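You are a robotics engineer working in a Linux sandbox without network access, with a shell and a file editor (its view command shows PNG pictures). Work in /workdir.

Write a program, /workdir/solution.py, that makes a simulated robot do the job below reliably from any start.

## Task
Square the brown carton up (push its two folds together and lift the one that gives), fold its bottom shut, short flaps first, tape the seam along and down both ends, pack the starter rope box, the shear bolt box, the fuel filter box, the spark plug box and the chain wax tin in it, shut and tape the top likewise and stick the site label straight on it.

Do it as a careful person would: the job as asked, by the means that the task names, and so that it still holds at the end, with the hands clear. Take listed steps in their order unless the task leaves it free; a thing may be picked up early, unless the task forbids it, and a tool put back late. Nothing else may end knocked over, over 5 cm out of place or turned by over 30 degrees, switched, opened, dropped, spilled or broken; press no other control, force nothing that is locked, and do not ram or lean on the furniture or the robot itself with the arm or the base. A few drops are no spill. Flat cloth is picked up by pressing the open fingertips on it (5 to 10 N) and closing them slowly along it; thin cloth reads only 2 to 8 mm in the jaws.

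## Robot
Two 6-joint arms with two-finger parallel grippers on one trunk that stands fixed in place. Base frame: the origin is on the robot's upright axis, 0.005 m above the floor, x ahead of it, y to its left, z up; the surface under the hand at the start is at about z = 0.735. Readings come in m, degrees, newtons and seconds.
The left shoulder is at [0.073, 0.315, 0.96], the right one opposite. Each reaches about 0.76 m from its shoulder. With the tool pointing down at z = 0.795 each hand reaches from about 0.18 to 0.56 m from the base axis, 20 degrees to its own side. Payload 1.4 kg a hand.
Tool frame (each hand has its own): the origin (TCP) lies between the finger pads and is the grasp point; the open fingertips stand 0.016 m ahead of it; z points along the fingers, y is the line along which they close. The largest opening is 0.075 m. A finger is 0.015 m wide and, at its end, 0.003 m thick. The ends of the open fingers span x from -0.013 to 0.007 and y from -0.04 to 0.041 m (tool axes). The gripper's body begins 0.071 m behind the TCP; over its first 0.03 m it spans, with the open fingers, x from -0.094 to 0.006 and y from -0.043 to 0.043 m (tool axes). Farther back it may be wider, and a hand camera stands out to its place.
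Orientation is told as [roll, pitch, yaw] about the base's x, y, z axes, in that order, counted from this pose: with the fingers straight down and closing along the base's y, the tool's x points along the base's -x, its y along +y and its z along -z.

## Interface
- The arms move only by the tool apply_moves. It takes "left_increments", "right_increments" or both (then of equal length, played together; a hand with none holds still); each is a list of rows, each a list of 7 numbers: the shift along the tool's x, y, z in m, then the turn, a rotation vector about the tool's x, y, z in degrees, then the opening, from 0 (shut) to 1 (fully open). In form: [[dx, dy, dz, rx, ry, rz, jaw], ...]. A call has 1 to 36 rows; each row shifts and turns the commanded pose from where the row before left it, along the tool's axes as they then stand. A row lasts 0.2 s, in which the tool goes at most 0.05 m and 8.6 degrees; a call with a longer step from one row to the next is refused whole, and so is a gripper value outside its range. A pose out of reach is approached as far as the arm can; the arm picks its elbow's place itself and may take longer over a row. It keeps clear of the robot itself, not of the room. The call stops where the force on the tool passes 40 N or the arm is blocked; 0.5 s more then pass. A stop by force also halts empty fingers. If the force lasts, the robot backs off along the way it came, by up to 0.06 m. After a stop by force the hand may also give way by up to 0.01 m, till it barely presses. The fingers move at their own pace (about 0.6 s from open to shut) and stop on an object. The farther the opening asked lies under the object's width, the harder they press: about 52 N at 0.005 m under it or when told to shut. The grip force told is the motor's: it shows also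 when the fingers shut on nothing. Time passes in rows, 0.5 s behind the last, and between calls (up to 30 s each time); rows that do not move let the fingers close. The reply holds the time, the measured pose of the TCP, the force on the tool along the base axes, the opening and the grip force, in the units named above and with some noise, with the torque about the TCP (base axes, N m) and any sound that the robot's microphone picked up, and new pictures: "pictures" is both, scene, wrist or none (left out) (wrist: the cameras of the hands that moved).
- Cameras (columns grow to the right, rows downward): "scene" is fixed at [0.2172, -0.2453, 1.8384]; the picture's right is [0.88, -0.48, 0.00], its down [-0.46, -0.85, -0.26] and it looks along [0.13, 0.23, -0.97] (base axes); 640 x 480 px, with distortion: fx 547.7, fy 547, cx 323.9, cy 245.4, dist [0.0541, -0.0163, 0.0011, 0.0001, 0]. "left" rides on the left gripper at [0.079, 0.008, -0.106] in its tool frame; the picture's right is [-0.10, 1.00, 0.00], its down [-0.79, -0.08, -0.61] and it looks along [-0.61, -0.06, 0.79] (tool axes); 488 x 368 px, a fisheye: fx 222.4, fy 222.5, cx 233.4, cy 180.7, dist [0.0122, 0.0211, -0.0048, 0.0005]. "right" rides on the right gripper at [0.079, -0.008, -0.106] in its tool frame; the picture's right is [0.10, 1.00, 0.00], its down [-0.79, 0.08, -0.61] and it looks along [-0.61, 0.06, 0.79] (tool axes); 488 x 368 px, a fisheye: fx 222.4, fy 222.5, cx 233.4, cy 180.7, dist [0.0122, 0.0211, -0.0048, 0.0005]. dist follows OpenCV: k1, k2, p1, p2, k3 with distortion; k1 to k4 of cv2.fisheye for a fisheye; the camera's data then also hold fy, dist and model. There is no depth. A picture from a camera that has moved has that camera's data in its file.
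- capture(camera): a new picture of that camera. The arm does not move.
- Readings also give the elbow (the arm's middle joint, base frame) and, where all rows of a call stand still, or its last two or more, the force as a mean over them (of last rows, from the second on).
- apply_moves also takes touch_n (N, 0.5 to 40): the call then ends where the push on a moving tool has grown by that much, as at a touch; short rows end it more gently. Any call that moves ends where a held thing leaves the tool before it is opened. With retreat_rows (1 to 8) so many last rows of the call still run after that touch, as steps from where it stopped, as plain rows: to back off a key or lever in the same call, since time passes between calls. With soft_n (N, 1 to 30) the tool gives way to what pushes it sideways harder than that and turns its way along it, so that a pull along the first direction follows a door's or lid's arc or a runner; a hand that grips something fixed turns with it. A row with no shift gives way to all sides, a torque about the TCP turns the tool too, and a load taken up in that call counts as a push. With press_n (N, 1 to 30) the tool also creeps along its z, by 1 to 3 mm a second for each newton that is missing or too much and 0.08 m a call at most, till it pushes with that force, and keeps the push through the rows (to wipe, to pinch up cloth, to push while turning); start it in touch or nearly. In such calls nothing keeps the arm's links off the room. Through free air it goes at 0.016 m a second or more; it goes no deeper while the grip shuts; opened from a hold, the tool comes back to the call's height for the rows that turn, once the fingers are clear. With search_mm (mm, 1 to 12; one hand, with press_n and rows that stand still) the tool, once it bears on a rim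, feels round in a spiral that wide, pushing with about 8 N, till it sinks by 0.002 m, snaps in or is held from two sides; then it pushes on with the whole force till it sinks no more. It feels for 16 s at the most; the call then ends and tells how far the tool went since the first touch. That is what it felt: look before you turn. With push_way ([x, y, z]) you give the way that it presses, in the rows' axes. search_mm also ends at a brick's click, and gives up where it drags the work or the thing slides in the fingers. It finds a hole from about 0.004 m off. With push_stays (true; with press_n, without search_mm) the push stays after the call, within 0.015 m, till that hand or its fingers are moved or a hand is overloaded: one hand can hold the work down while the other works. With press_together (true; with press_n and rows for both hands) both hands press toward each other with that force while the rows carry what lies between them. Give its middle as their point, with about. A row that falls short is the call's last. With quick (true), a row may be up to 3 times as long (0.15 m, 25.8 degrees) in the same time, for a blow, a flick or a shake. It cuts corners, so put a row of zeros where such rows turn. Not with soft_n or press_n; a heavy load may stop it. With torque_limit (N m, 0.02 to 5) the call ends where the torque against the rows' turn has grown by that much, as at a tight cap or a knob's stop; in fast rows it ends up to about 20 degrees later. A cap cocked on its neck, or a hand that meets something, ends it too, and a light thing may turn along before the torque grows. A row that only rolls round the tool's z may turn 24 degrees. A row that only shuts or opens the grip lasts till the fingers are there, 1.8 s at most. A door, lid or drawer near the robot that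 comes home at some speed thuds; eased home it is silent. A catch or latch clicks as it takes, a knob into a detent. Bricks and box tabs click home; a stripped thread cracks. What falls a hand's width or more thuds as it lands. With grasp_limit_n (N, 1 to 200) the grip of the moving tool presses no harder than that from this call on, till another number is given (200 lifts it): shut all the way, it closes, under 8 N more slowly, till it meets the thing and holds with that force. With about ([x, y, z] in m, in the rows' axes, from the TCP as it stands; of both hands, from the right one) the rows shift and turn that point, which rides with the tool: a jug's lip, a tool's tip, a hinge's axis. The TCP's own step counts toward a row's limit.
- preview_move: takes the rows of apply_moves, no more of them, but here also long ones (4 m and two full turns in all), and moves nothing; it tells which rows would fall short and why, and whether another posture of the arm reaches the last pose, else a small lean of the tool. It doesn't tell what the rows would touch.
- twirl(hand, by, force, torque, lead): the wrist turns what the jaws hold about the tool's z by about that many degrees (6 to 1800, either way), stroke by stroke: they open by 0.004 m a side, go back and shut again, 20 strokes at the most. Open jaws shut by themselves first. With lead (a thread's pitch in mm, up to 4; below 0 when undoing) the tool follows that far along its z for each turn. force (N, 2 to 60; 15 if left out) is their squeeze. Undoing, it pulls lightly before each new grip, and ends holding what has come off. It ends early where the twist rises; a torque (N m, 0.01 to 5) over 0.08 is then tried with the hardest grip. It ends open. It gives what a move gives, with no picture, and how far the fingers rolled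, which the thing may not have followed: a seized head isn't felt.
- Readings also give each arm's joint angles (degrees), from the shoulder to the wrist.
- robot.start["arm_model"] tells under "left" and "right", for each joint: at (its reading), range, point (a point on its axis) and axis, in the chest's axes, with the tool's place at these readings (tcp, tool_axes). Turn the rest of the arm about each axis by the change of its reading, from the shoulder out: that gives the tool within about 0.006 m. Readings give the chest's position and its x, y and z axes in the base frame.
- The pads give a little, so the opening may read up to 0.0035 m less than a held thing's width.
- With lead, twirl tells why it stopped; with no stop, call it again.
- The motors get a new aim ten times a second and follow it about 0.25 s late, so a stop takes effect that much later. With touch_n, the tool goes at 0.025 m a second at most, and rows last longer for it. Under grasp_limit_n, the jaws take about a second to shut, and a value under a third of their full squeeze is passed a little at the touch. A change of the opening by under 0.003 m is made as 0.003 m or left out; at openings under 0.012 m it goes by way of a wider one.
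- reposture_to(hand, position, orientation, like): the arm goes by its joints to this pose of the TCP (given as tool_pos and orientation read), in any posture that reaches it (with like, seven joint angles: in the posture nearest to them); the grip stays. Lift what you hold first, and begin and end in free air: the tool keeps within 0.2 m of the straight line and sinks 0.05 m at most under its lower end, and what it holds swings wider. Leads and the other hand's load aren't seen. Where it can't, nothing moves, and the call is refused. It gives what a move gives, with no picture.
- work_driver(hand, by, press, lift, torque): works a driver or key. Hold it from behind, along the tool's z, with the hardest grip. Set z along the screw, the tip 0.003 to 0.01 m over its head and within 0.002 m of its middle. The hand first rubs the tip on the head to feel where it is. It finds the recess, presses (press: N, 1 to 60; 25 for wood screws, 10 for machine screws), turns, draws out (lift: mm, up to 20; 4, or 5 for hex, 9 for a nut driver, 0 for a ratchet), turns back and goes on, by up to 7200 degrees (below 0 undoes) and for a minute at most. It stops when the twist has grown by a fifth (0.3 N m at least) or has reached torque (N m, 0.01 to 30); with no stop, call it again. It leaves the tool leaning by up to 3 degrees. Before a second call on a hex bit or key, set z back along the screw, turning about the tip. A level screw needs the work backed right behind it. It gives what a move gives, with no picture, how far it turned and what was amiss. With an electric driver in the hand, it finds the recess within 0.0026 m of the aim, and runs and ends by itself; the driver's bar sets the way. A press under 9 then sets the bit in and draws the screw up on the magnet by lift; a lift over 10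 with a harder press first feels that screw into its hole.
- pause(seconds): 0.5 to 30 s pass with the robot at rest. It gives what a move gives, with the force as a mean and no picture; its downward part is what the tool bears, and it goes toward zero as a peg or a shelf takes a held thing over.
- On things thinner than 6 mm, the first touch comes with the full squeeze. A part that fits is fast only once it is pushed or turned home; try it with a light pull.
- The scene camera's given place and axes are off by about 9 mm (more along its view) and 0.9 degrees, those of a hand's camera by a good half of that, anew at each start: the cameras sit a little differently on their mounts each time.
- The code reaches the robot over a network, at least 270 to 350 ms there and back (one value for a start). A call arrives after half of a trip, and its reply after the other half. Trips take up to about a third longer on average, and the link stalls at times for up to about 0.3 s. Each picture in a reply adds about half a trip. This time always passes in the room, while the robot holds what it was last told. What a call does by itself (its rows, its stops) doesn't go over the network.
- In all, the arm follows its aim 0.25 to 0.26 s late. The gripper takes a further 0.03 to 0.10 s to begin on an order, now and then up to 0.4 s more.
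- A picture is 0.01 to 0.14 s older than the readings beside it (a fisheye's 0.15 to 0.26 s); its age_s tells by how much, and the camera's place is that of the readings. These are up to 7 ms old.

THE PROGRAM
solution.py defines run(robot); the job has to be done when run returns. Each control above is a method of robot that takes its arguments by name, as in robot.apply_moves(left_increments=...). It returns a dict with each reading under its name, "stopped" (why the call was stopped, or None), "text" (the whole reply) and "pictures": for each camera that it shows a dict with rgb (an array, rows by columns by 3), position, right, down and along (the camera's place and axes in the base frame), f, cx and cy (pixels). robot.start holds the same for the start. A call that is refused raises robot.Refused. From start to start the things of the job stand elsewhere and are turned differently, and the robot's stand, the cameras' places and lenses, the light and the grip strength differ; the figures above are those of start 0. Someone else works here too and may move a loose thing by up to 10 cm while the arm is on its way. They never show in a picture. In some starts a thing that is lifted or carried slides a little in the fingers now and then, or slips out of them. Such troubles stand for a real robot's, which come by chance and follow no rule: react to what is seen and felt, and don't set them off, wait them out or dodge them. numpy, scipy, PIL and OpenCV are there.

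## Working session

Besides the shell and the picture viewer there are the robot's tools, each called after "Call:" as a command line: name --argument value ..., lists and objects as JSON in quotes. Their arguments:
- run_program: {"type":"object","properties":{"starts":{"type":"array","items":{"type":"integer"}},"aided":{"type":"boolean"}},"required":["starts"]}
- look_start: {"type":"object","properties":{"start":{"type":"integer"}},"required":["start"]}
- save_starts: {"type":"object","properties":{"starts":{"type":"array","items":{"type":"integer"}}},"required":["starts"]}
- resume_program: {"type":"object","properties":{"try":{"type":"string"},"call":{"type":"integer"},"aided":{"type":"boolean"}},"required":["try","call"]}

Start 0 reads:
t: 0.0
left_tool_pos: [0.2034, 0.519, 1.0141]
left_orientation: [0.6, 0.3, 0.2]
left_force: [0.5, -0.3, -0.3]
left_ft_torque: [0.0, 0.02, 0.01]
left_finger_gap: 0.075
left_gripper_force: 0.1
left_joint angles: [-49.1, 3.7, 0.0, 93.1, 83.0, 90.6, -48.9]
left_elbow: [0.0841, 0.3279, 1.223]
right_tool_pos: [0.3866, -0.4306, 0.9463]
right_orientation: [-0.8, 0.0, -0.3]
right_force: [0.7, 0.0, -0.6]
right_ft_torque: [-0.05, 0.0, 0.03]
right_finger_gap: 0.075
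right_gripper_force: 0.1
right_joint angles: [-19.1, 27.1, 0.0, 78.6, 74.1, 90.7, -18.9]
right_elbow: [0.192, -0.3459, 1.195]
chest position: [0.0, -0.0001, 0.9601]
chest axes: [[1.0, 0.0, 0.0], [0.0, 1.0, 0.0], [0.0, 0.0, 1.0]]
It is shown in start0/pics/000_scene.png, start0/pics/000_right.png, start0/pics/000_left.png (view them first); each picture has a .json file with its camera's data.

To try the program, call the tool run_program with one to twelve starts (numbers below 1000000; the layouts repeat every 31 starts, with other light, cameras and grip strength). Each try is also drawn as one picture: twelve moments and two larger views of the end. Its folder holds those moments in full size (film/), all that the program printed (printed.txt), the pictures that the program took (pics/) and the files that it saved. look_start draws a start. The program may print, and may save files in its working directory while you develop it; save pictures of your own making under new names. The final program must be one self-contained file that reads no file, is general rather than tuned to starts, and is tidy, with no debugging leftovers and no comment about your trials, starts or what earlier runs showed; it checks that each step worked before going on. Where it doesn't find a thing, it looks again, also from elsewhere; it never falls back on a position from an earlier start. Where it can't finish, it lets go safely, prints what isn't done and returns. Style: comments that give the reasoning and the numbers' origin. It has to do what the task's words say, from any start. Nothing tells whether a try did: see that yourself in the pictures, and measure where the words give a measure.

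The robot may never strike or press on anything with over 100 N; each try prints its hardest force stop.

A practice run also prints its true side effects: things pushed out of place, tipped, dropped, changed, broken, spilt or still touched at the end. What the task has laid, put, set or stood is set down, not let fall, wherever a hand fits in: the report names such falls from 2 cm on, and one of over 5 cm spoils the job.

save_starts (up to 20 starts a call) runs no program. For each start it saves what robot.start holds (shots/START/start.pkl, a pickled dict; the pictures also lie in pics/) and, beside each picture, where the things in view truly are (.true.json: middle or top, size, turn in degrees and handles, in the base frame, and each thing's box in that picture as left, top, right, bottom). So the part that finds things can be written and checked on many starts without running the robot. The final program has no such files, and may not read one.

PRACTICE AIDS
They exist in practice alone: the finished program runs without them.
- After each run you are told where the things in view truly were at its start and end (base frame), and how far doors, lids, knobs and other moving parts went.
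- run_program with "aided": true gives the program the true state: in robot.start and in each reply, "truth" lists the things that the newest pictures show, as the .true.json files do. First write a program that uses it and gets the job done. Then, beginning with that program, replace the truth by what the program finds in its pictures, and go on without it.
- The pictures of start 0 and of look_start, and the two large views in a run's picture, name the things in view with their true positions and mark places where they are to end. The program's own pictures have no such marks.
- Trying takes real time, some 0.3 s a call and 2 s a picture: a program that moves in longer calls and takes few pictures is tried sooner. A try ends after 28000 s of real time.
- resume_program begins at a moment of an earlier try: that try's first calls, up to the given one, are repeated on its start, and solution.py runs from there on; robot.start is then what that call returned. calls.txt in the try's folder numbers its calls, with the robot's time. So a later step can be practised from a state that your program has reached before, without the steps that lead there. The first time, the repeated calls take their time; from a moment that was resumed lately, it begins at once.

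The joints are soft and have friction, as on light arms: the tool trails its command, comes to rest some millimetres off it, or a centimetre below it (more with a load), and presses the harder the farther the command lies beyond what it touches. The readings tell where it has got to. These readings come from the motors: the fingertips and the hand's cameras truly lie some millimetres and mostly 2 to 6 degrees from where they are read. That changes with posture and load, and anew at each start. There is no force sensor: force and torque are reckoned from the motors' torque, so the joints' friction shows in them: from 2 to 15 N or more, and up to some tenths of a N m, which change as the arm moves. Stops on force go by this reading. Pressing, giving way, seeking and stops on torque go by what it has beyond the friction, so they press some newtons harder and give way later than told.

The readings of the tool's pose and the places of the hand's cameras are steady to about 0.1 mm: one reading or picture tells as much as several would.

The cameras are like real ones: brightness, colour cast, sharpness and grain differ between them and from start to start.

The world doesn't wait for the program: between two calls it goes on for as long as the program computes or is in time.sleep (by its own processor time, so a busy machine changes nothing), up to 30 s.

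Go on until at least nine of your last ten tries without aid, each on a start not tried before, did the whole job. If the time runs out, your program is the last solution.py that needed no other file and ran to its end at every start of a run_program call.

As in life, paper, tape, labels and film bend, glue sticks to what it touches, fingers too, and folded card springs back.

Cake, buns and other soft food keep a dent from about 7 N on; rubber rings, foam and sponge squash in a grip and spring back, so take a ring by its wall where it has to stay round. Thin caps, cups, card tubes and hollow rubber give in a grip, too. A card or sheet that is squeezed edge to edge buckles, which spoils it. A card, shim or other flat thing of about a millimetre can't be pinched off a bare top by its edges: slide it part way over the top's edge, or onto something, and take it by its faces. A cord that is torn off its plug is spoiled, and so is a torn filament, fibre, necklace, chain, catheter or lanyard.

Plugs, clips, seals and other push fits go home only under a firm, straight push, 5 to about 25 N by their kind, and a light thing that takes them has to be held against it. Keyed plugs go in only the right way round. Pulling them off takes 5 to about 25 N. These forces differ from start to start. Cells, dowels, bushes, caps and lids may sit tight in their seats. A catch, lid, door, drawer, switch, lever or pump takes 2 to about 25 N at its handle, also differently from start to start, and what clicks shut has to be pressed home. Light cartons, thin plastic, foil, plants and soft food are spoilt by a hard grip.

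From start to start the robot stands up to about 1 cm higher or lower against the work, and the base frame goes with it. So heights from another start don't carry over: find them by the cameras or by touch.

```bash
cd /workdir; ls -laR . | head -50; nproc; free -g; python3 -c "import cv2, scipy, numpy; print(cv2.__version__, scipy.__version__, numpy.__version__)"
```

```text
.:
total 16
drwxr-xr-x  4 agent agent 4096 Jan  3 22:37 .
drwxr-xr-x 22 root  root  4096 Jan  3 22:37 ..
drwxr-xr-x  2 agent agent 4096 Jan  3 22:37 pics
drwxr-xr-x  3 agent agent 4096 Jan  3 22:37 start0

./pics:
total 8
drwxr-xr-x 2 agent agent 4096 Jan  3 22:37 .
drwxr-xr-x 4 agent agent 4096 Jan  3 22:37 ..

./start0:
total 12
drwxr-xr-x 3 agent agent 4096 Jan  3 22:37 .
drwxr-xr-x 4 agent agent 4096 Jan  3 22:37 ..
drwxr-xr-x 2 agent agent 4096 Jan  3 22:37 pics

./start0/pics:
total 976
drwxr-xr-x 2 agent agent   4096 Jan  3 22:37 .
drwxr-xr-x 3 agent agent   4096 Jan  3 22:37 ..
-rw-r--r-- 1 agent agent    275 Jan  1  1970 000_left.json
-rw-r--r-- 1 agent agent 261675 Jan  1  1970 000_left.png
-rw-r--r-- 1 agent agent    275 Jan  1  1970 000_right.json
-rw-r--r-- 1 agent agent 254246 Jan  1  1970 000_right.png
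-rw-r--r-- 1 agent agent    277 Jan  1  1970 000_scene.json
-rw-r--r-- 1 agent agent 457100 Jan  1  1970 000_scene.png
2
               total        used        free      shared  buff/cache   available
Mem:               3           0           3           0           0           3
Swap:              0           0           0
4.12.0 1.16.1 2.3.5
```

View /workdir/start0/pics/000_scene.png

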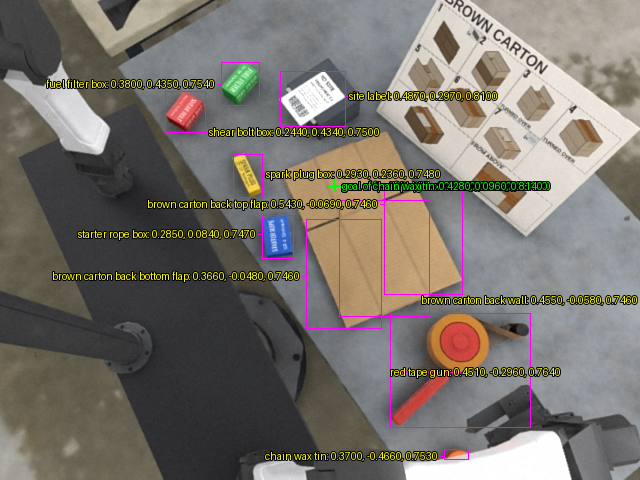

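View /workdir/start0/pics/000_right.png

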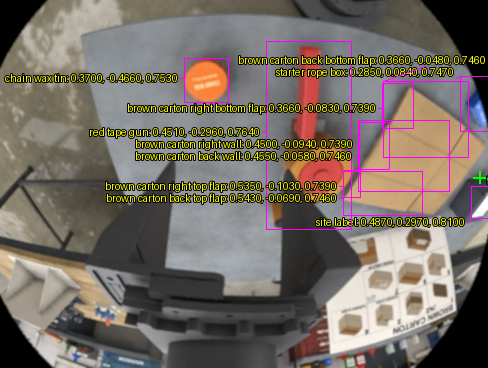

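View /workdir/start0/pics/000_left.png

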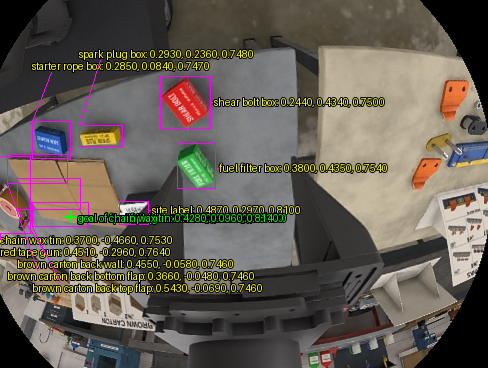

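Call:
save_starts --starts '[0,1,2,3,4,5,6,7,8,9,10,11,12,13,14,15,16,17,18,19]'

```text
shots/0: start.pkl, pics/000_scene.true.json, pics/000_right.true.json, pics/000_left.true.json
shots/1: start.pkl, pics/000_scene.true.json, pics/000_right.true.json, pics/000_left.true.json
shots/2: start.pkl, pics/000_scene.true.json, pics/000_right.true.json, pics/000_left.true.json
shots/3: start.pkl, pics/000_scene.true.json, pics/000_right.true.json, pics/000_left.true.json
shots/4: start.pkl, pics/000_scene.true.json, pics/000_right.true.json, pics/000_left.true.json
shots/5: start.pkl, pics/000_scene.true.json, pics/000_right.true.json, pics/000_left.true.json
shots/6: start.pkl, pics/000_scene.true.json, pics/000_right.true.json, pics/000_left.true.json
shots/7: start.pkl, pics/000_scene.true.json, pics/000_right.true.json, pics/000_left.true.json
shots/8: start.pkl, pics/000_scene.true.json, pics/000_right.true.json, pics/000_left.true.json
shots/9: start.pkl, pics/000_scene.true.json, pics/000_right.true.json, pics/000_left.true.json
shots/10: start.pkl, pics/000_scene.true.json, pics/000_right.true.json, pics/000_left.true.json
shots/11: start.pkl, pics/000_scene.true.json, pics/000_right.true.json, pics/000_left.true.json
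shots/12: start.pkl, pics/000_scene.true.json, pics/000_right.true.json, pics/000_left.true.json
shots/13: start.pkl, pics/000_scene.true.json, pics/000_right.true.json, pics/000_left.true.json
shots/14: start.pkl, pics/000_scene.true.json, pics/000_right.true.json, pics/000_left.true.json
shots/15: start.pkl, pics/000_scene.true.json, pics/000_right.true.json, pics/000_left.true.json
shots/16: start.pkl, pics/000_scene.true.json, pics/000_right.true.json, pics/000_left.true.json
shots/17: start.pkl, pics/000_scene.true.json, pics/000_right.true.json, pics/000_left.true.json
shots/18: start.pkl, pics/000_scene.true.json, pics/000_right.true.json, pics/000_left.true.json
shots/19: start.pkl, pics/000_scene.true.json, pics/000_right.true.json, pics/000_left.true.json
```

```bash
cd /workdir; cat start0/pics/*.json; ls -R shots | head -40
```

```text
{"position": [0.1242, 0.5252, 1.1212], "right": [0.0939, 0.9955, 0.0072], "down": [0.7914, -0.0791, 0.6062], "along": [0.6041, -0.0512, -0.7952], "f": 222.4, "cx": 233.4, "cy": 180.7, "fy": 222.5, "dist": [0.0122, 0.0211, -0.0048, 0.0005], "model": "fisheye", "age_s": 0.177}{"position": [0.3064, -0.4383, 1.0532], "right": [-0.0934, 0.9955, -0.0153], "down": [0.7883, 0.0833, 0.6097], "along": [0.6081, 0.045, -0.7925], "f": 222.4, "cx": 233.4, "cy": 180.7, "fy": 222.5, "dist": [0.0122, 0.0211, -0.0048, 0.0005], "model": "fisheye", "age_s": 0.214}{"position": [0.2172, -0.2453, 1.8384], "right": [0.8765, -0.4813, 0.0], "down": [-0.4646, -0.8461, -0.2611], "along": [0.1257, 0.2289, -0.9653], "f": 547.7, "cx": 323.9, "cy": 245.4, "fy": 547.0, "dist": [0.0541, -0.0163, 0.0011, 0.0001, 0], "model": "radial", "age_s": 0.107}shots:
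0
1
10
11
12
13
14
15
16
17
18
19
2
3
4
5
6
7
8
9

shots/0:
pics
start.pkl

shots/0/pics:
000_left.json
000_left.png
000_left.true.json
000_right.json
000_right.png
000_right.true.json
000_scene.json
000_scene.png
000_scene.true.json

shots/1:
pics
start.pkl
```

Call:
save_starts --starts '[20,21,22,23,24,25,26,27,28,29,30]'

```text
shots/20: start.pkl, pics/000_scene.true.json, pics/000_right.true.json, pics/000_left.true.json
shots/21: start.pkl, pics/000_scene.true.json, pics/000_right.true.json, pics/000_left.true.json
shots/22: start.pkl, pics/000_scene.true.json, pics/000_right.true.json, pics/000_left.true.json
shots/23: start.pkl, pics/000_scene.true.json, pics/000_right.true.json, pics/000_left.true.json
shots/24: start.pkl, pics/000_scene.true.json, pics/000_right.true.json, pics/000_left.true.json
shots/25: start.pkl, pics/000_scene.true.json, pics/000_right.true.json, pics/000_left.true.json
shots/26: start.pkl, pics/000_scene.true.json, pics/000_right.true.json, pics/000_left.true.json
shots/27: start.pkl, pics/000_scene.true.json, pics/000_right.true.json, pics/000_left.true.json
shots/28: start.pkl, pics/000_scene.true.json, pics/000_right.true.json, pics/000_left.true.json
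shots/29: start.pkl, pics/000_scene.true.json, pics/000_right.true.json, pics/000_left.true.json
shots/30: start.pkl, pics/000_scene.true.json, pics/000_right.true.json, pics/000_left.true.json
```

```bash
cd /workdir; cat shots/0/pics/000_scene.true.json; echo; cat shots/0/pics/000_right.true.json; echo; cat shots/0/pics/000_left.true.json; python3 -c "
import pickle
d=pickle.load(open('shots/0/start.pkl','rb'))
for k,v in d.items():
    if k=='pictures':
        for c,p in v.items(): print(c,{a:(b if a!='rgb' else b.shape) for a,b in p.items()})
    else: print(k,v)
"
```

```text
{"time_s": 0.0, "things": [{"name": "starter rope box", "centre": [0.285, 0.084, 0.747], "size": [0.08, 0.054, 0.024], "yaw": 69.0, "tilt": 0, "foot_top_z": [0.735, 0.759], "box": [262, 215, 293, 258]}, {"name": "brown carton inside", "top": [0.428, 0.096, 0.814], "size": [0.208, 0.138], "yaw": -97.0}, {"name": "shear bolt box", "centre": [0.244, 0.434, 0.75], "size": [0.07, 0.048, 0.03], "yaw": -151.0, "tilt": 0, "foot_top_z": [0.735, 0.765], "box": [165, 91, 205, 132]}, {"name": "fuel filter box", "centre": [0.38, 0.435, 0.754], "size": [0.078, 0.04, 0.038], "yaw": -156.0, "tilt": 0, "foot_top_z": [0.735, 0.773], "box": [221, 62, 259, 105]}, {"name": "spark plug box", "centre": [0.293, 0.236, 0.748], "size": [0.088, 0.026, 0.026], "yaw": -94.0, "tilt": 0, "foot_top_z": [0.735, 0.761], "box": [233, 154, 262, 197]}, {"name": "chain wax tin", "centre": [0.37, -0.466, 0.753], "size": [0.054, 0.054, 0.035], "yaw": -73.0, "tilt": 0, "foot_top_z": [0.735, 0.77], "box": [444, 449, 468, 459]}, {"name": "site label", "centre": [0.487, 0.297, 0.81], "size": [0.076, 0.114, 0.0], "yaw": -84.0, "tilt": 0, "foot_top_z": [0.81, 0.811], "box": [280, 71, 345, 126]}, {"name": "red tape gun", "centre": [0.451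, -0.296, 0.764], "size": [0.307, 0.125, 0.058], "yaw": 11.0, "tilt": 0, "foot_top_z": [0.735, 0.793], "handles": [[0.363, -0.331, 0.764]], "box": [390, 313, 530, 427]}, {"name": "brown carton right wall", "centre": [0.45, -0.094, 0.739], "moves": "turns", "axis": [-0.99, 0.12, 0.0], "pivot": [0.459, -0.019, 0.739], "now": 2.0, "shut_open": [90.0, 0.0]}, {"name": "brown carton right bottom flap", "centre": [0.366, -0.083, 0.739], "handles": [[0.339, -0.056, 0.739]], "moves": "turns", "axis": [0.12, 0.99, -0.03], "pivot": [0.404, -0.088, 0.739], "now": -0.0, "shut_open": [90.0, 0.0]}, {"name": "brown carton right top flap", "centre": [0.535, -0.103, 0.739], "handles": [[0.564, -0.107, 0.739]], "moves": "turns", "axis": [-0.12, -0.99, 0.03], "pivot": [0.497, -0.099, 0.739], "now": -0.0, "shut_open": [90.0, 0.0]}, {"name": "brown carton back wall", "centre": [0.455, -0.058, 0.746], "moves": "turns", "axis": [-0.99, 0.12, 0.0], "pivot": [0.442, -0.168, 0.744], "now": 178.0, "shut_open": [90.0, 0.0], "box": [339, 200, 429, 316]}, {"name": "brown carton back bottom flap", "centre": [0.366, -0.048, 0.746], "handles": [[0.333, -0.08, 0.746]], "moves": "turns", "axis": [-0.12, -0.99, 0.0], "pivot": [0.404, -0.053, 0.746], "now": 0.0, "shut_open": [90.0, 0.0], "box": [306, 219, 381, 328]}, {"name": "brown carton back top flap", "centre": [0.543, -0.069, 0.746], "handles": [[0.572, -0.073, 0.746]], "moves": "turns", "axis": [0.12, 0.99, 0.0], "pivot": [0.505, -0.064, 0.746], "now": 0.0, "shut_open": [90.0, 0.0], "box": [384, 189, 462, 294]}]}
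{"time_s": 0.0, "things": [{"name": "starter rope box", "centre": [0.285, 0.084, 0.747], "size": [0.08, 0.054, 0.024], "yaw": 69.0, "tilt": 0, "foot_top_z": [0.735, 0.759], "box": [460, 76, 493, 131]}, {"name": "brown carton inside", "top": [0.428, 0.096, 0.814], "size": [0.208, 0.138], "yaw": -97.0}, {"name": "shear bolt box", "centre": [0.244, 0.434, 0.75], "size": [0.07, 0.048, 0.03], "yaw": -151.0, "tilt": 0, "foot_top_z": [0.735, 0.765]}, {"name": "fuel filter box", "centre": [0.38, 0.435, 0.754], "size": [0.078, 0.04, 0.038], "yaw": -156.0, "tilt": 0, "foot_top_z": [0.735, 0.773]}, {"name": "spark plug box", "centre": [0.293, 0.236, 0.748], "size": [0.088, 0.026, 0.026], "yaw": -94.0, "tilt": 0, "foot_top_z": [0.735, 0.761]}, {"name": "chain wax tin", "centre": [0.37, -0.466, 0.753], "size": [0.054, 0.054, 0.035], "yaw": -73.0, "tilt": 0, "foot_top_z": [0.735, 0.77], "box": [184, 58, 228, 102]}, {"name": "site label", "centre": [0.487, 0.297, 0.81], "size": [0.076, 0.114, 0.0], "yaw": -84.0, "tilt": 0, "foot_top_z": [0.81, 0.811], "box": [471, 186, 496, 218]}, {"name": "red tape gun", "centre": [0.451, -0.296, 0.764], "size": [0.307, 0.125, 0.058], "yaw": 11.0, "tilt": 0, "foot_top_z": [0.735, 0.793], "handles": [[0.363, -0.331, 0.764]], "box": [266, 41, 351, 229]}, {"name": "brown carton right wall", "centre": [0.45, -0.094, 0.739], "moves": "turns", "axis": [-0.99, 0.12, 0.0], "pivot": [0.459, -0.019, 0.739], "now": 2.0, "shut_open": [90.0, 0.0], "box": [359, 122, 389, 169]}, {"name": "brown carton right bottom flap", "centre": [0.366, -0.083, 0.739], "handles": [[0.339, -0.056, 0.739]], "moves": "turns", "axis": [0.12, 0.99, -0.03], "pivot": [0.404, -0.088, 0.739], "now": -0.0, "shut_open": [90.0, 0.0], "box": [382, 83, 413, 128]}, {"name": "brown carton right top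 flap", "centre": [0.535, -0.103, 0.739], "handles": [[0.564, -0.107, 0.739]], "moves": "turns", "axis": [-0.12, -0.99, 0.03], "pivot": [0.497, -0.099, 0.739], "now": -0.0, "shut_open": [90.0, 0.0], "box": [343, 170, 360, 197]}, {"name": "brown carton back wall", "centre": [0.455, -0.058, 0.746], "moves": "turns", "axis": [-0.99, 0.12, 0.0], "pivot": [0.442, -0.168, 0.744], "now": 178.0, "shut_open": [90.0, 0.0], "box": [358, 120, 449, 191]}, {"name": "brown carton back bottom flap", "centre": [0.366, -0.048, 0.746], "handles": [[0.333, -0.08, 0.746]], "moves": "turns", "axis": [-0.12, -0.99, 0.0], "pivot": [0.404, -0.053, 0.746], "now": 0.0, "shut_open": [90.0, 0.0], "box": [383, 81, 468, 157]}, {"name": "brown carton back top flap", "centre": [0.543, -0.069, 0.746], "handles": [[0.572, -0.073, 0.746]], "moves": "turns", "axis": [0.12, 0.99, 0.0], "pivot": [0.505, -0.064, 0.746], "now": 0.0, "shut_open": [90.0, 0.0], "box": [343, 171, 422, 215]}]}
{"time_s": 0.0, "things": [{"name": "starter rope box", "centre": [0.285, 0.084, 0.747], "size": [0.08, 0.054, 0.024], "yaw": 69.0, "tilt": 0, "foot_top_z": [0.735, 0.759], "box": [32, 121, 70, 158]}, {"name": "brown carton inside", "top": [0.428, 0.096, 0.814], "size": [0.208, 0.138], "yaw": -97.0}, {"name": "shear bolt box", "centre": [0.244, 0.434, 0.75], "size": [0.07, 0.048, 0.03], "yaw": -151.0, "tilt": 0, "foot_top_z": [0.735, 0.765], "box": [160, 76, 210, 128]}, {"name": "fuel filter box", "centre": [0.38, 0.435, 0.754], "size": [0.078, 0.04, 0.038], "yaw": -156.0, "tilt": 0, "foot_top_z": [0.735, 0.773], "box": [177, 143, 215, 188]}, {"name": "spark plug box", "centre": [0.293, 0.236, 0.748], "size": [0.088, 0.026, 0.026], "yaw": -94.0, "tilt": 0, "foot_top_z": [0.735, 0.761], "box": [79, 125, 122, 146]}, {"name": "chain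 wax tin", "centre": [0.37, -0.466, 0.753], "size": [0.054, 0.054, 0.035], "yaw": -73.0, "tilt": 0, "foot_top_z": [0.735, 0.77], "box": [-29, 170, -18, 187]}, {"name": "site label", "centre": [0.487, 0.297, 0.81], "size": [0.076, 0.114, 0.0], "yaw": -84.0, "tilt": 0, "foot_top_z": [0.81, 0.811], "box": [119, 201, 148, 224]}, {"name": "red tape gun", "centre": [0.451, -0.296, 0.764], "size": [0.307, 0.125, 0.058], "yaw": 11.0, "tilt": 0, "foot_top_z": [0.735, 0.793], "handles": [[0.363, -0.331, 0.764]], "box": [-27, 156, 30, 233]}, {"name": "brown carton right wall", "centre": [0.45, -0.094, 0.739], "moves": "turns", "axis": [-0.99, 0.12, 0.0], "pivot": [0.459, -0.019, 0.739], "now": 2.0, "shut_open": [90.0, 0.0]}, {"name": "brown carton right bottom flap", "centre": [0.366, -0.083, 0.739], "handles": [[0.339, -0.056, 0.739]], "moves": "turns", "axis": [0.12, 0.99, -0.03], "pivot": [0.404, -0.088, 0.739], "now": -0.0, "shut_open": [90.0, 0.0]}, {"name": "brown carton right top flap", "centre": [0.535, -0.103, 0.739], "handles": [[0.564, -0.107, 0.739]], "moves": "turns", "axis": [-0.12, -0.99, 0.03], "pivot": [0.497, -0.099, 0.739], "now": -0.0, "shut_open": [90.0, 0.0]}, {"name": "brown carton back wall", "centre": [0.455, -0.058, 0.746], "moves": "turns", "axis": [-0.99, 0.12, 0.0], "pivot": [0.442, -0.168, 0.744], "now": 178.0, "shut_open": [90.0, 0.0], "box": [17, 178, 80, 209]}, {"name": "brown carton back bottom flap", "centre": [0.366, -0.048, 0.746], "handles": [[0.333, -0.08, 0.746]], "moves": "turns", "axis": [-0.12, -0.99, 0.0], "pivot": [0.404, -0.053, 0.746], "now": 0.0, "shut_open": [90.0, 0.0], "box": [7, 154, 67, 183]}, {"name": "brown carton back top flap", "centre": [0.543, -0.069, 0.746], "handles": [[0.572, -0.073, 0.746]], "moves": "turns", "axis": [0.12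, 0.99, 0.0], "pivot": [0.505, -0.064, 0.746], "now": 0.0, "shut_open": [90.0, 0.0], "box": [32, 202, 88, 226]}]}stopped None
text t: 0.0
left_tool_pos: [0.2034, 0.519, 1.0141]
left_orientation: [0.6, 0.3, 0.2]
left_force: [0.5, -0.3, -0.3]
left_ft_torque: [0.0, 0.02, 0.01]
left_finger_gap: 0.075
left_gripper_force: 0.1
left_joint angles: [-49.1, 3.7, 0.0, 93.1, 83.0, 90.6, -48.9]
left_elbow: [0.0841, 0.3279, 1.223]
right_tool_pos: [0.3866, -0.4306, 0.9463]
right_orientation: [-0.8, 0.0, -0.3]
right_force: [0.7, 0.0, -0.6]
right_ft_torque: [-0.05, 0.0, 0.03]
right_finger_gap: 0.075
right_gripper_force: 0.1
right_joint angles: [-19.1, 27.1, 0.0, 78.6, 74.1, 90.7, -18.9]
right_elbow: [0.192, -0.3459, 1.195]
chest position: [0.0, -0.0001, 0.9601]
chest axes: [[1.0, 0.0, 0.0], [0.0, 1.0, 0.0], [0.0, 0.0, 1.0]]
t 0.0
left_tool_pos [0.2034, 0.519, 1.0141]
left_orientation [0.6, 0.3, 0.2]
left_force [0.5, -0.3, -0.3]
left_ft_torque [0.0, 0.02, 0.01]
left_finger_gap 0.075
left_gripper_force 0.1
left_joint angles [-49.1, 3.7, 0.0, 93.1, 83.0, 90.6, -48.9]
left_elbow [0.0841, 0.3279, 1.223]
right_tool_pos [0.3866, -0.4306, 0.9463]
right_orientation [-0.8, 0.0, -0.3]
right_force [0.7, 0.0, -0.6]
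right_ft_torque [-0.05, 0.0, 0.03]
right_finger_gap 0.075
right_gripper_force 0.1
right_joint angles [-19.1, 27.1, 0.0, 78.6, 74.1, 90.7, -18.9]
right_elbow [0.192, -0.3459, 1.195]
chest position [0.0, -0.0001, 0.9601]
chest axes [[1.0, 0.0, 0.0], [0.0, 1.0, 0.0], [0.0, 0.0, 1.0]]
scene {'position': array([ 0.2172, -0.2453,  1.8384]), 'right': array([ 0.8765, -0.4813,  0.    ]), 'down': array([-0.4646, -0.8461, -0.2611]), 'along': array([ 0.1257,  0.2289, -0.9653]), 'f': 547.7, 'cx': 323.9, 'cy': 245.4, 'fy': 547.0, 'dist': array([ 0.0541, -0.0163,  0.0011,  0.0001,  0.    ]), 'model': 'radial', 'age_s': 0.107, 'rgb': (480, 640, 3)}
right {'position': array([ 0.3064, -0.4383,  1.0532]), 'right': array([-0.0934,  0.9955, -0.0153]), 'down': array([0.7883, 0.0833, 0.6097]), 'along': array([ 0.6081,  0.045 , -0.7925]), 'f': 222.4, 'cx': 233.4, 'cy': 180.7, 'fy': 222.5, 'dist': array([ 0.0122,  0.0211, -0.0048,  0.0005]), 'model': 'fisheye', 'age_s': 0.214, 'rgb': (368, 488, 3)}
left {'position': array([0.1242, 0.5252, 1.1212]), 'right': array([0.0939, 0.9955, 0.0072]), 'down': array([ 0.7914, -0.0791,  0.6062]), 'along': array([ 0.6041, -0.0512, -0.7952]), 'f': 222.4, 'cx': 233.4, 'cy': 180.7, 'fy': 222.5, 'dist': array([ 0.0122,  0.0211, -0.0048,  0.0005]), 'model': 'fisheye', 'age_s': 0.177, 'rgb': (368, 488, 3)}
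arm_model {'left': {'at': [-49.12, 3.69, 0.0, 93.1, 82.98, 90.62, -48.93], 'range': [[-148.0, 173.0], [-88.0, 118.0], [0.0, 0.0], [2.0, 175.0], [-88.0, 88.0], [2.0, 178.0], [-118.0, 118.0]], 'point': [[0.06, 0.3, -0.0409], [0.0731, 0.3151, 0.0], [0.0731, 0.3151, 0.0], [0.0842, 0.3279, 0.2635], [0.2481, 0.5173, 0.2941], [0.2741, 0.5474, 0.2203], [0.248, 0.5179, 0.1848]], 'axis': [[0.0, 0.0, -1.0], [-0.7561, 0.6544, 0.0], [0.0, 0.0, 0.0], [-0.7561, 0.6544, 0.0], [-0.7561, 0.6544, 0.0], [0.6544, 0.7561, 0.0041], [0.0056, -0.0102, 0.9999]], 'slides': [False, False, False, False, False, False, False], 'tcp': [0.2033, 0.519, 0.054], 'tool_axes': [[-1.0, -0.0034, 0.0055], [-0.0034, 0.9999, 0.0102], [-0.0056, 0.0102, -0.9999]]}, 'right': {'at': [-19.14, 27.06, 0.0, 78.61, 74.1, 90.72, -18.88], 'range': [[-148.0, 173.0], [-88.0, 118.0], [0.0, 0.0], [2.0, 175.0], [-88.0, 88.0], [2.0, 178.0], [-118.0, 118.0]], 'point': [[0.06, -0.3, -0.0409], [0.0789, -0.3065, 0.0], [0.0789, -0.3065, 0.0], [0.1924, -0.3459, 0.2351], [0.4305, -0.4286, 0.2267], [0.4681, -0.4416, 0.1529], [0.4308, -0.4291, 0.1174]], 'axis': [[0.0, 0.0, 1.0], [0.3279, 0.9447, 0.0], [0.0, 0.0, 0.0], [0.3279, 0.9447, 0.0], [0.3279, 0.9447, 0.0], [-0.9447, 0.3278, -0.004], [-0.0004, -0.0132, -0.9999]], 'slides': [False, False, False, False, False, False, False], 'tcp': [0.3867, -0.4307, -0.0136], 'tool_axes': [[-1.0, 0.0046, 0.0003], [0.0046, 0.9999, -0.0133], [-0.0004, -0.0132, -0.9999]]}}
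```

View /workdir/shots/0/pics/000_scene.png

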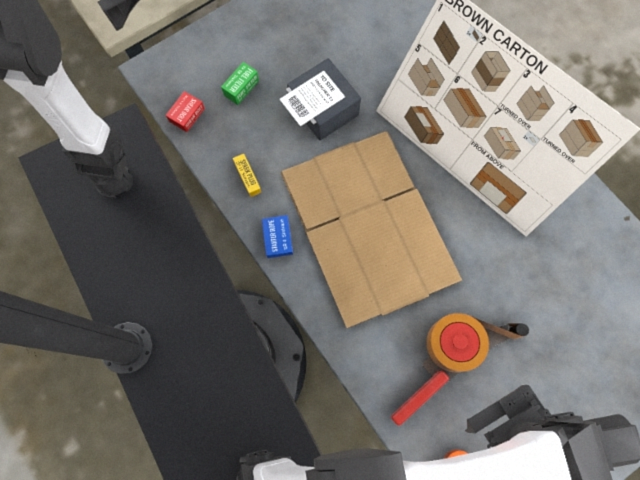

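```bash
cd /workdir; mkdir -p v dev; cat > dev/mont.py <<'E'
import cv2,numpy as np,sys
def mont(files,cols,scale,out,labels=None):
    ims=[]
    for i,f in enumerate(files):
        im=cv2.imread(f) if isinstance(f,str) else f
        im=cv2.resize(im,None,fx=scale,fy=scale,interpolation=cv2.INTER_AREA if scale<1 else cv2.INTER_CUBIC)
        if labels: cv2.putText(im,str(labels[i]),(4,16),0,0.55,(0,255,255),2)
        ims.append(im)
    h=max(i.shape[0] for i in ims);w=max(i.shape[1] for i in ims)
    rows=(len(ims)+cols-1)//cols
    M=np.zeros((rows*h,cols*w,3),np.uint8)
    for k,im in enumerate(ims):
        M[k//cols*h:k//cols*h+im.shape[0],k%cols*w:k%cols*w+im.shape[1]]=im
    cv2.imwrite(out,M)
if __name__=='__main__':
    out=sys.argv[1];cols=int(sys.argv[2]);scale=float(sys.argv[3]);fs=sys.argv[4:]
    mont(fs,cols,scale,out,[f.split('/')[-1][:-4] for f in fs])
E
python3 -c "
import sys;sys.path.insert(0,'dev')
from mont import *
mont([f'shots/{i}/pics/000_scene.png' for i in range(1,13)],4,0.75,'v/m1.png',list(range(1,13)))
im=cv2.imread('shots/0/pics/000_scene.png')[0:240,370:640]
cv2.imwrite('v/sign.png',cv2.resize(im,None,fx=4,fy=4,interpolation=cv2.INTER_CUBIC))
"
python3 - <<'E'
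import json
for s in range(31):
    T={}
    for c in ['scene','left','right']:
        for t in json.load(open(f'/workdir/shots/{s}/pics/000_{c}.true.json'))['things']:
            T[t['name']]=t
    i=T['brown carton inside']; g=[t for n,t in T.items() if 'gun' in n][0]; l=[t for n,t in T.items() if 'label' in n][0]
    print(s,i['top'],i['size'],i['yaw'],'| gun',g['centre'],g['size'],g['yaw'],'| lab',l['centre'],l['yaw'],l['size'][:2])
E
```

```text
0 [0.428, 0.096, 0.814] [0.208, 0.138] -97.0 | gun [0.451, -0.296, 0.764] [0.307, 0.125, 0.058] 11.0 | lab [0.487, 0.297, 0.81] -84.0 [0.076, 0.114]Traceback (most recent call last):
  File "<stdin>", line 7, in <module>
IndexError: list index out of range
```

View /workdir/v/m1.png

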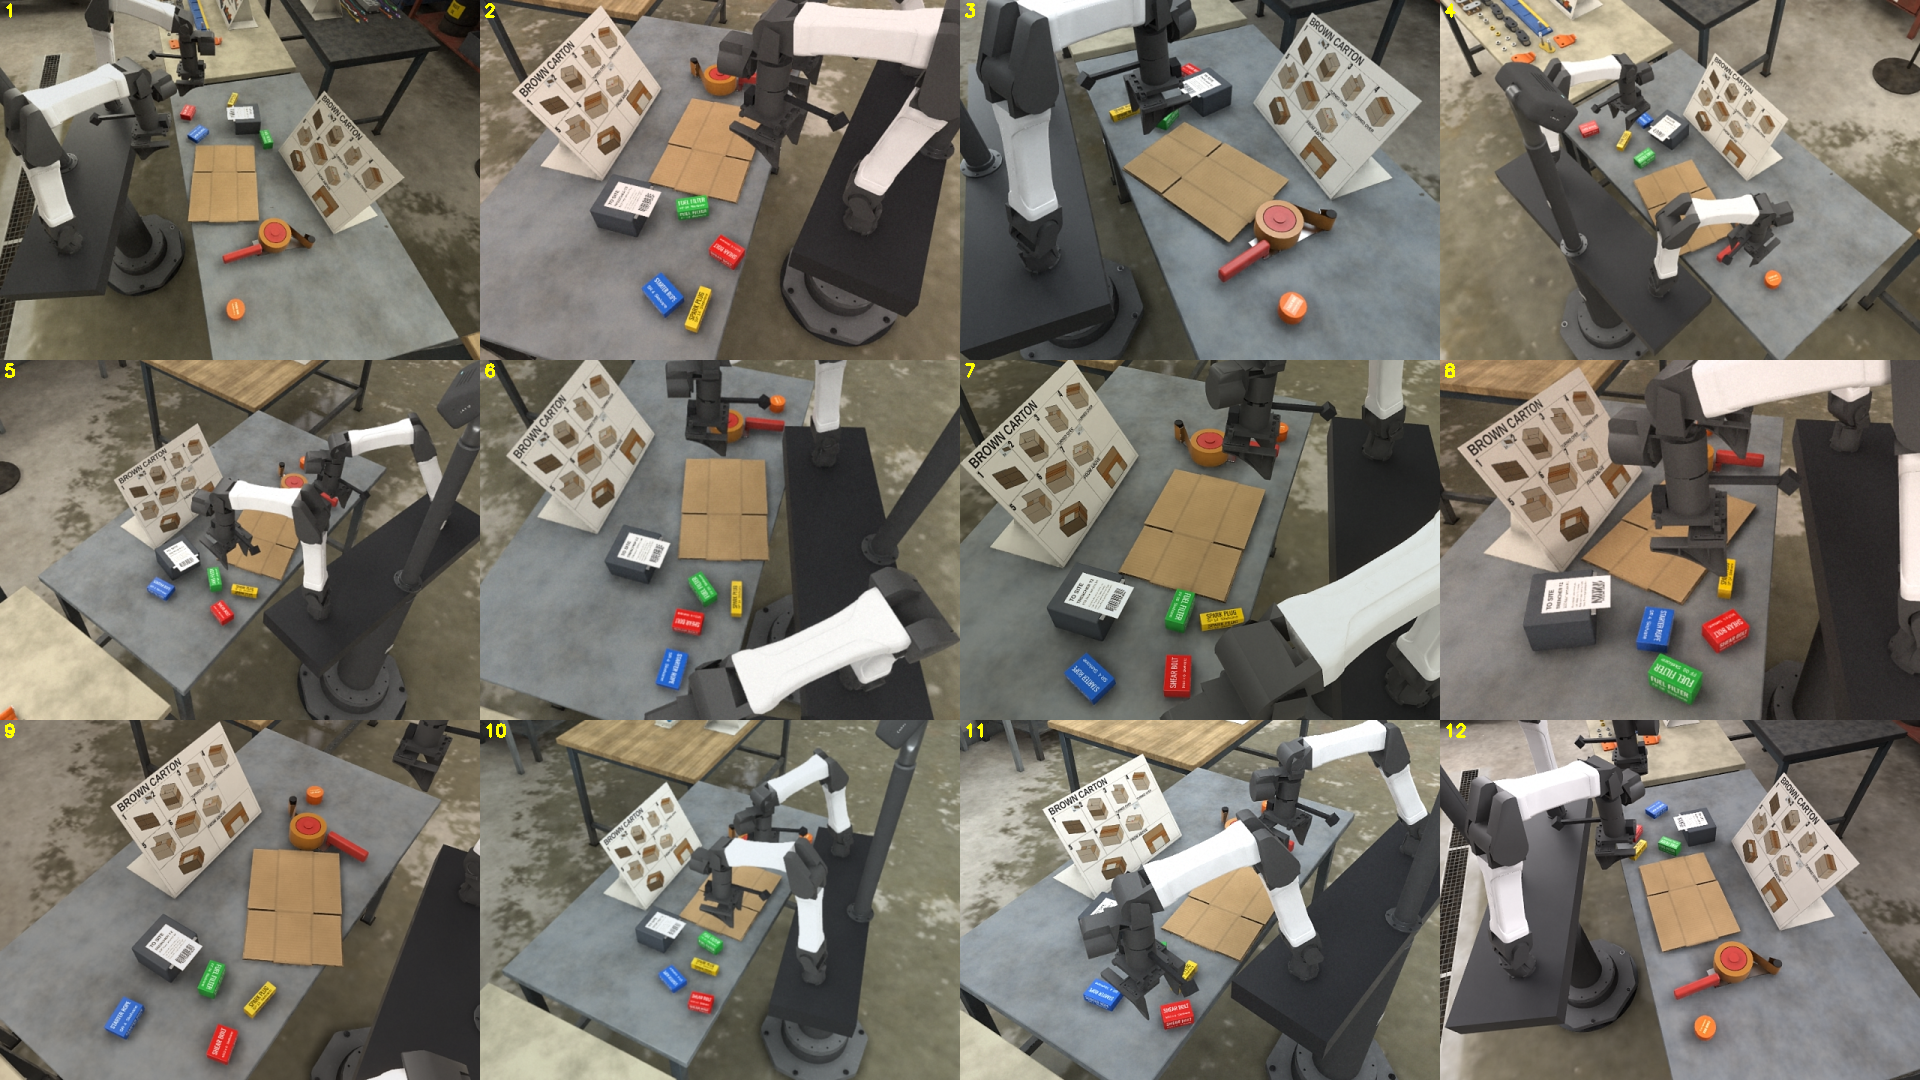

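View /workdir/v/sign.png

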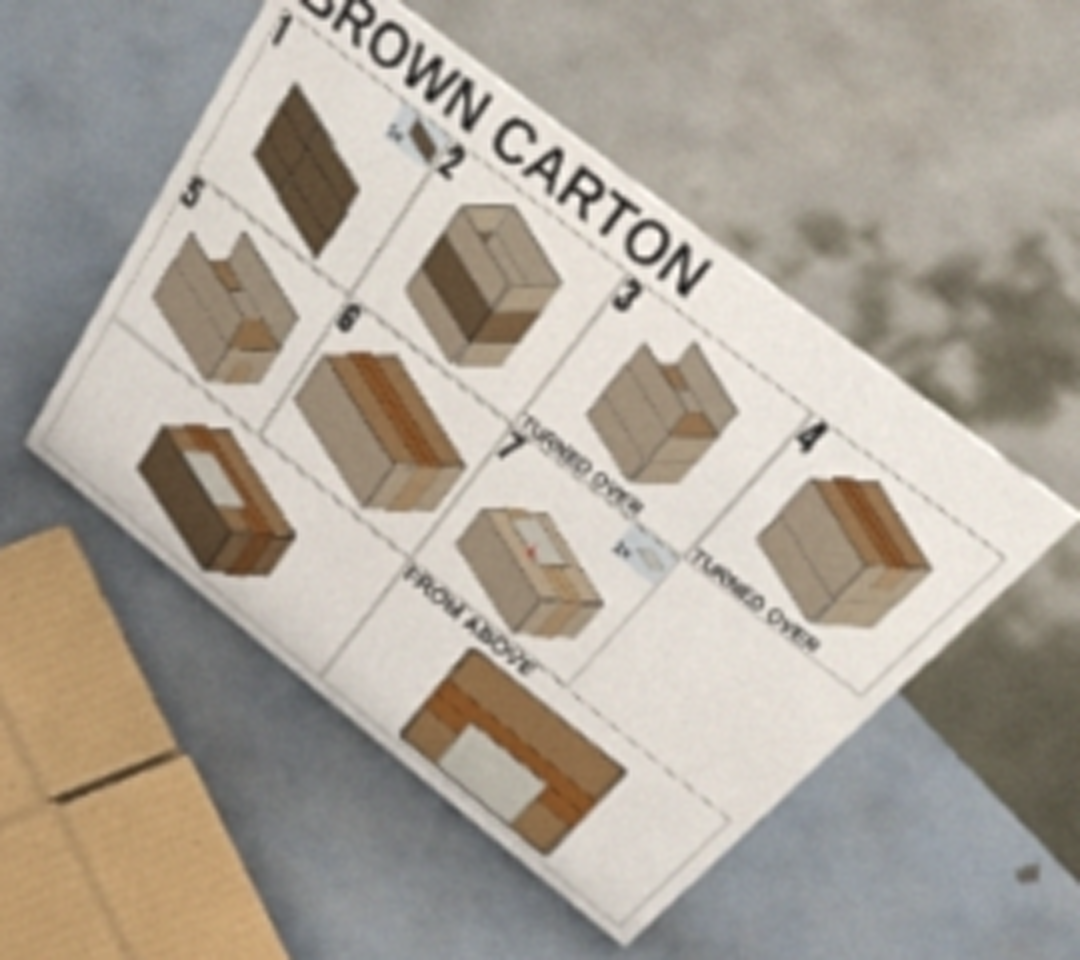

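```bash
cd /workdir; python3 -c "
import sys;sys.path.insert(0,'dev')
from mont import *
mont([f'shots/{i}/pics/000_scene.png' for i in range(13,31)],5,0.6,'v/m2.png',list(range(13,31)))
"
cat > dev/tr.py <<'E'
import json,pickle
def truth(s):
    T={}
    for c in ['scene','left','right']:
        for t in json.load(open(f'/workdir/shots/{s}/pics/000_{c}.true.json'))['things']:
            T[t['name']]=t
    return T
def start(s): return pickle.load(open(f'/workdir/shots/{s}/start.pkl','rb'))
E
python3 - <<'E'
import sys;sys.path.insert(0,'/workdir/dev')
from tr import *
names=set()
for s in range(31):
    T=truth(s);names|=set(T)
    f=lambda k,*a:[[t.get(x) for x in a] for n,t in T.items() if k in n]
    d=start(s)
    print(s,f('inside','top','yaw'),'G',f('gun','centre','yaw'),'L',f('label','centre','yaw'),'tin',f('tin','centre'),d['scene']['position'].round(2),d['scene']['f'],d['scene']['rgb'].shape[:2])
print(names)
E
```

```text
Traceback (most recent call last):
  File "<stdin>", line 8, in <module>
KeyError: 'scene'
```

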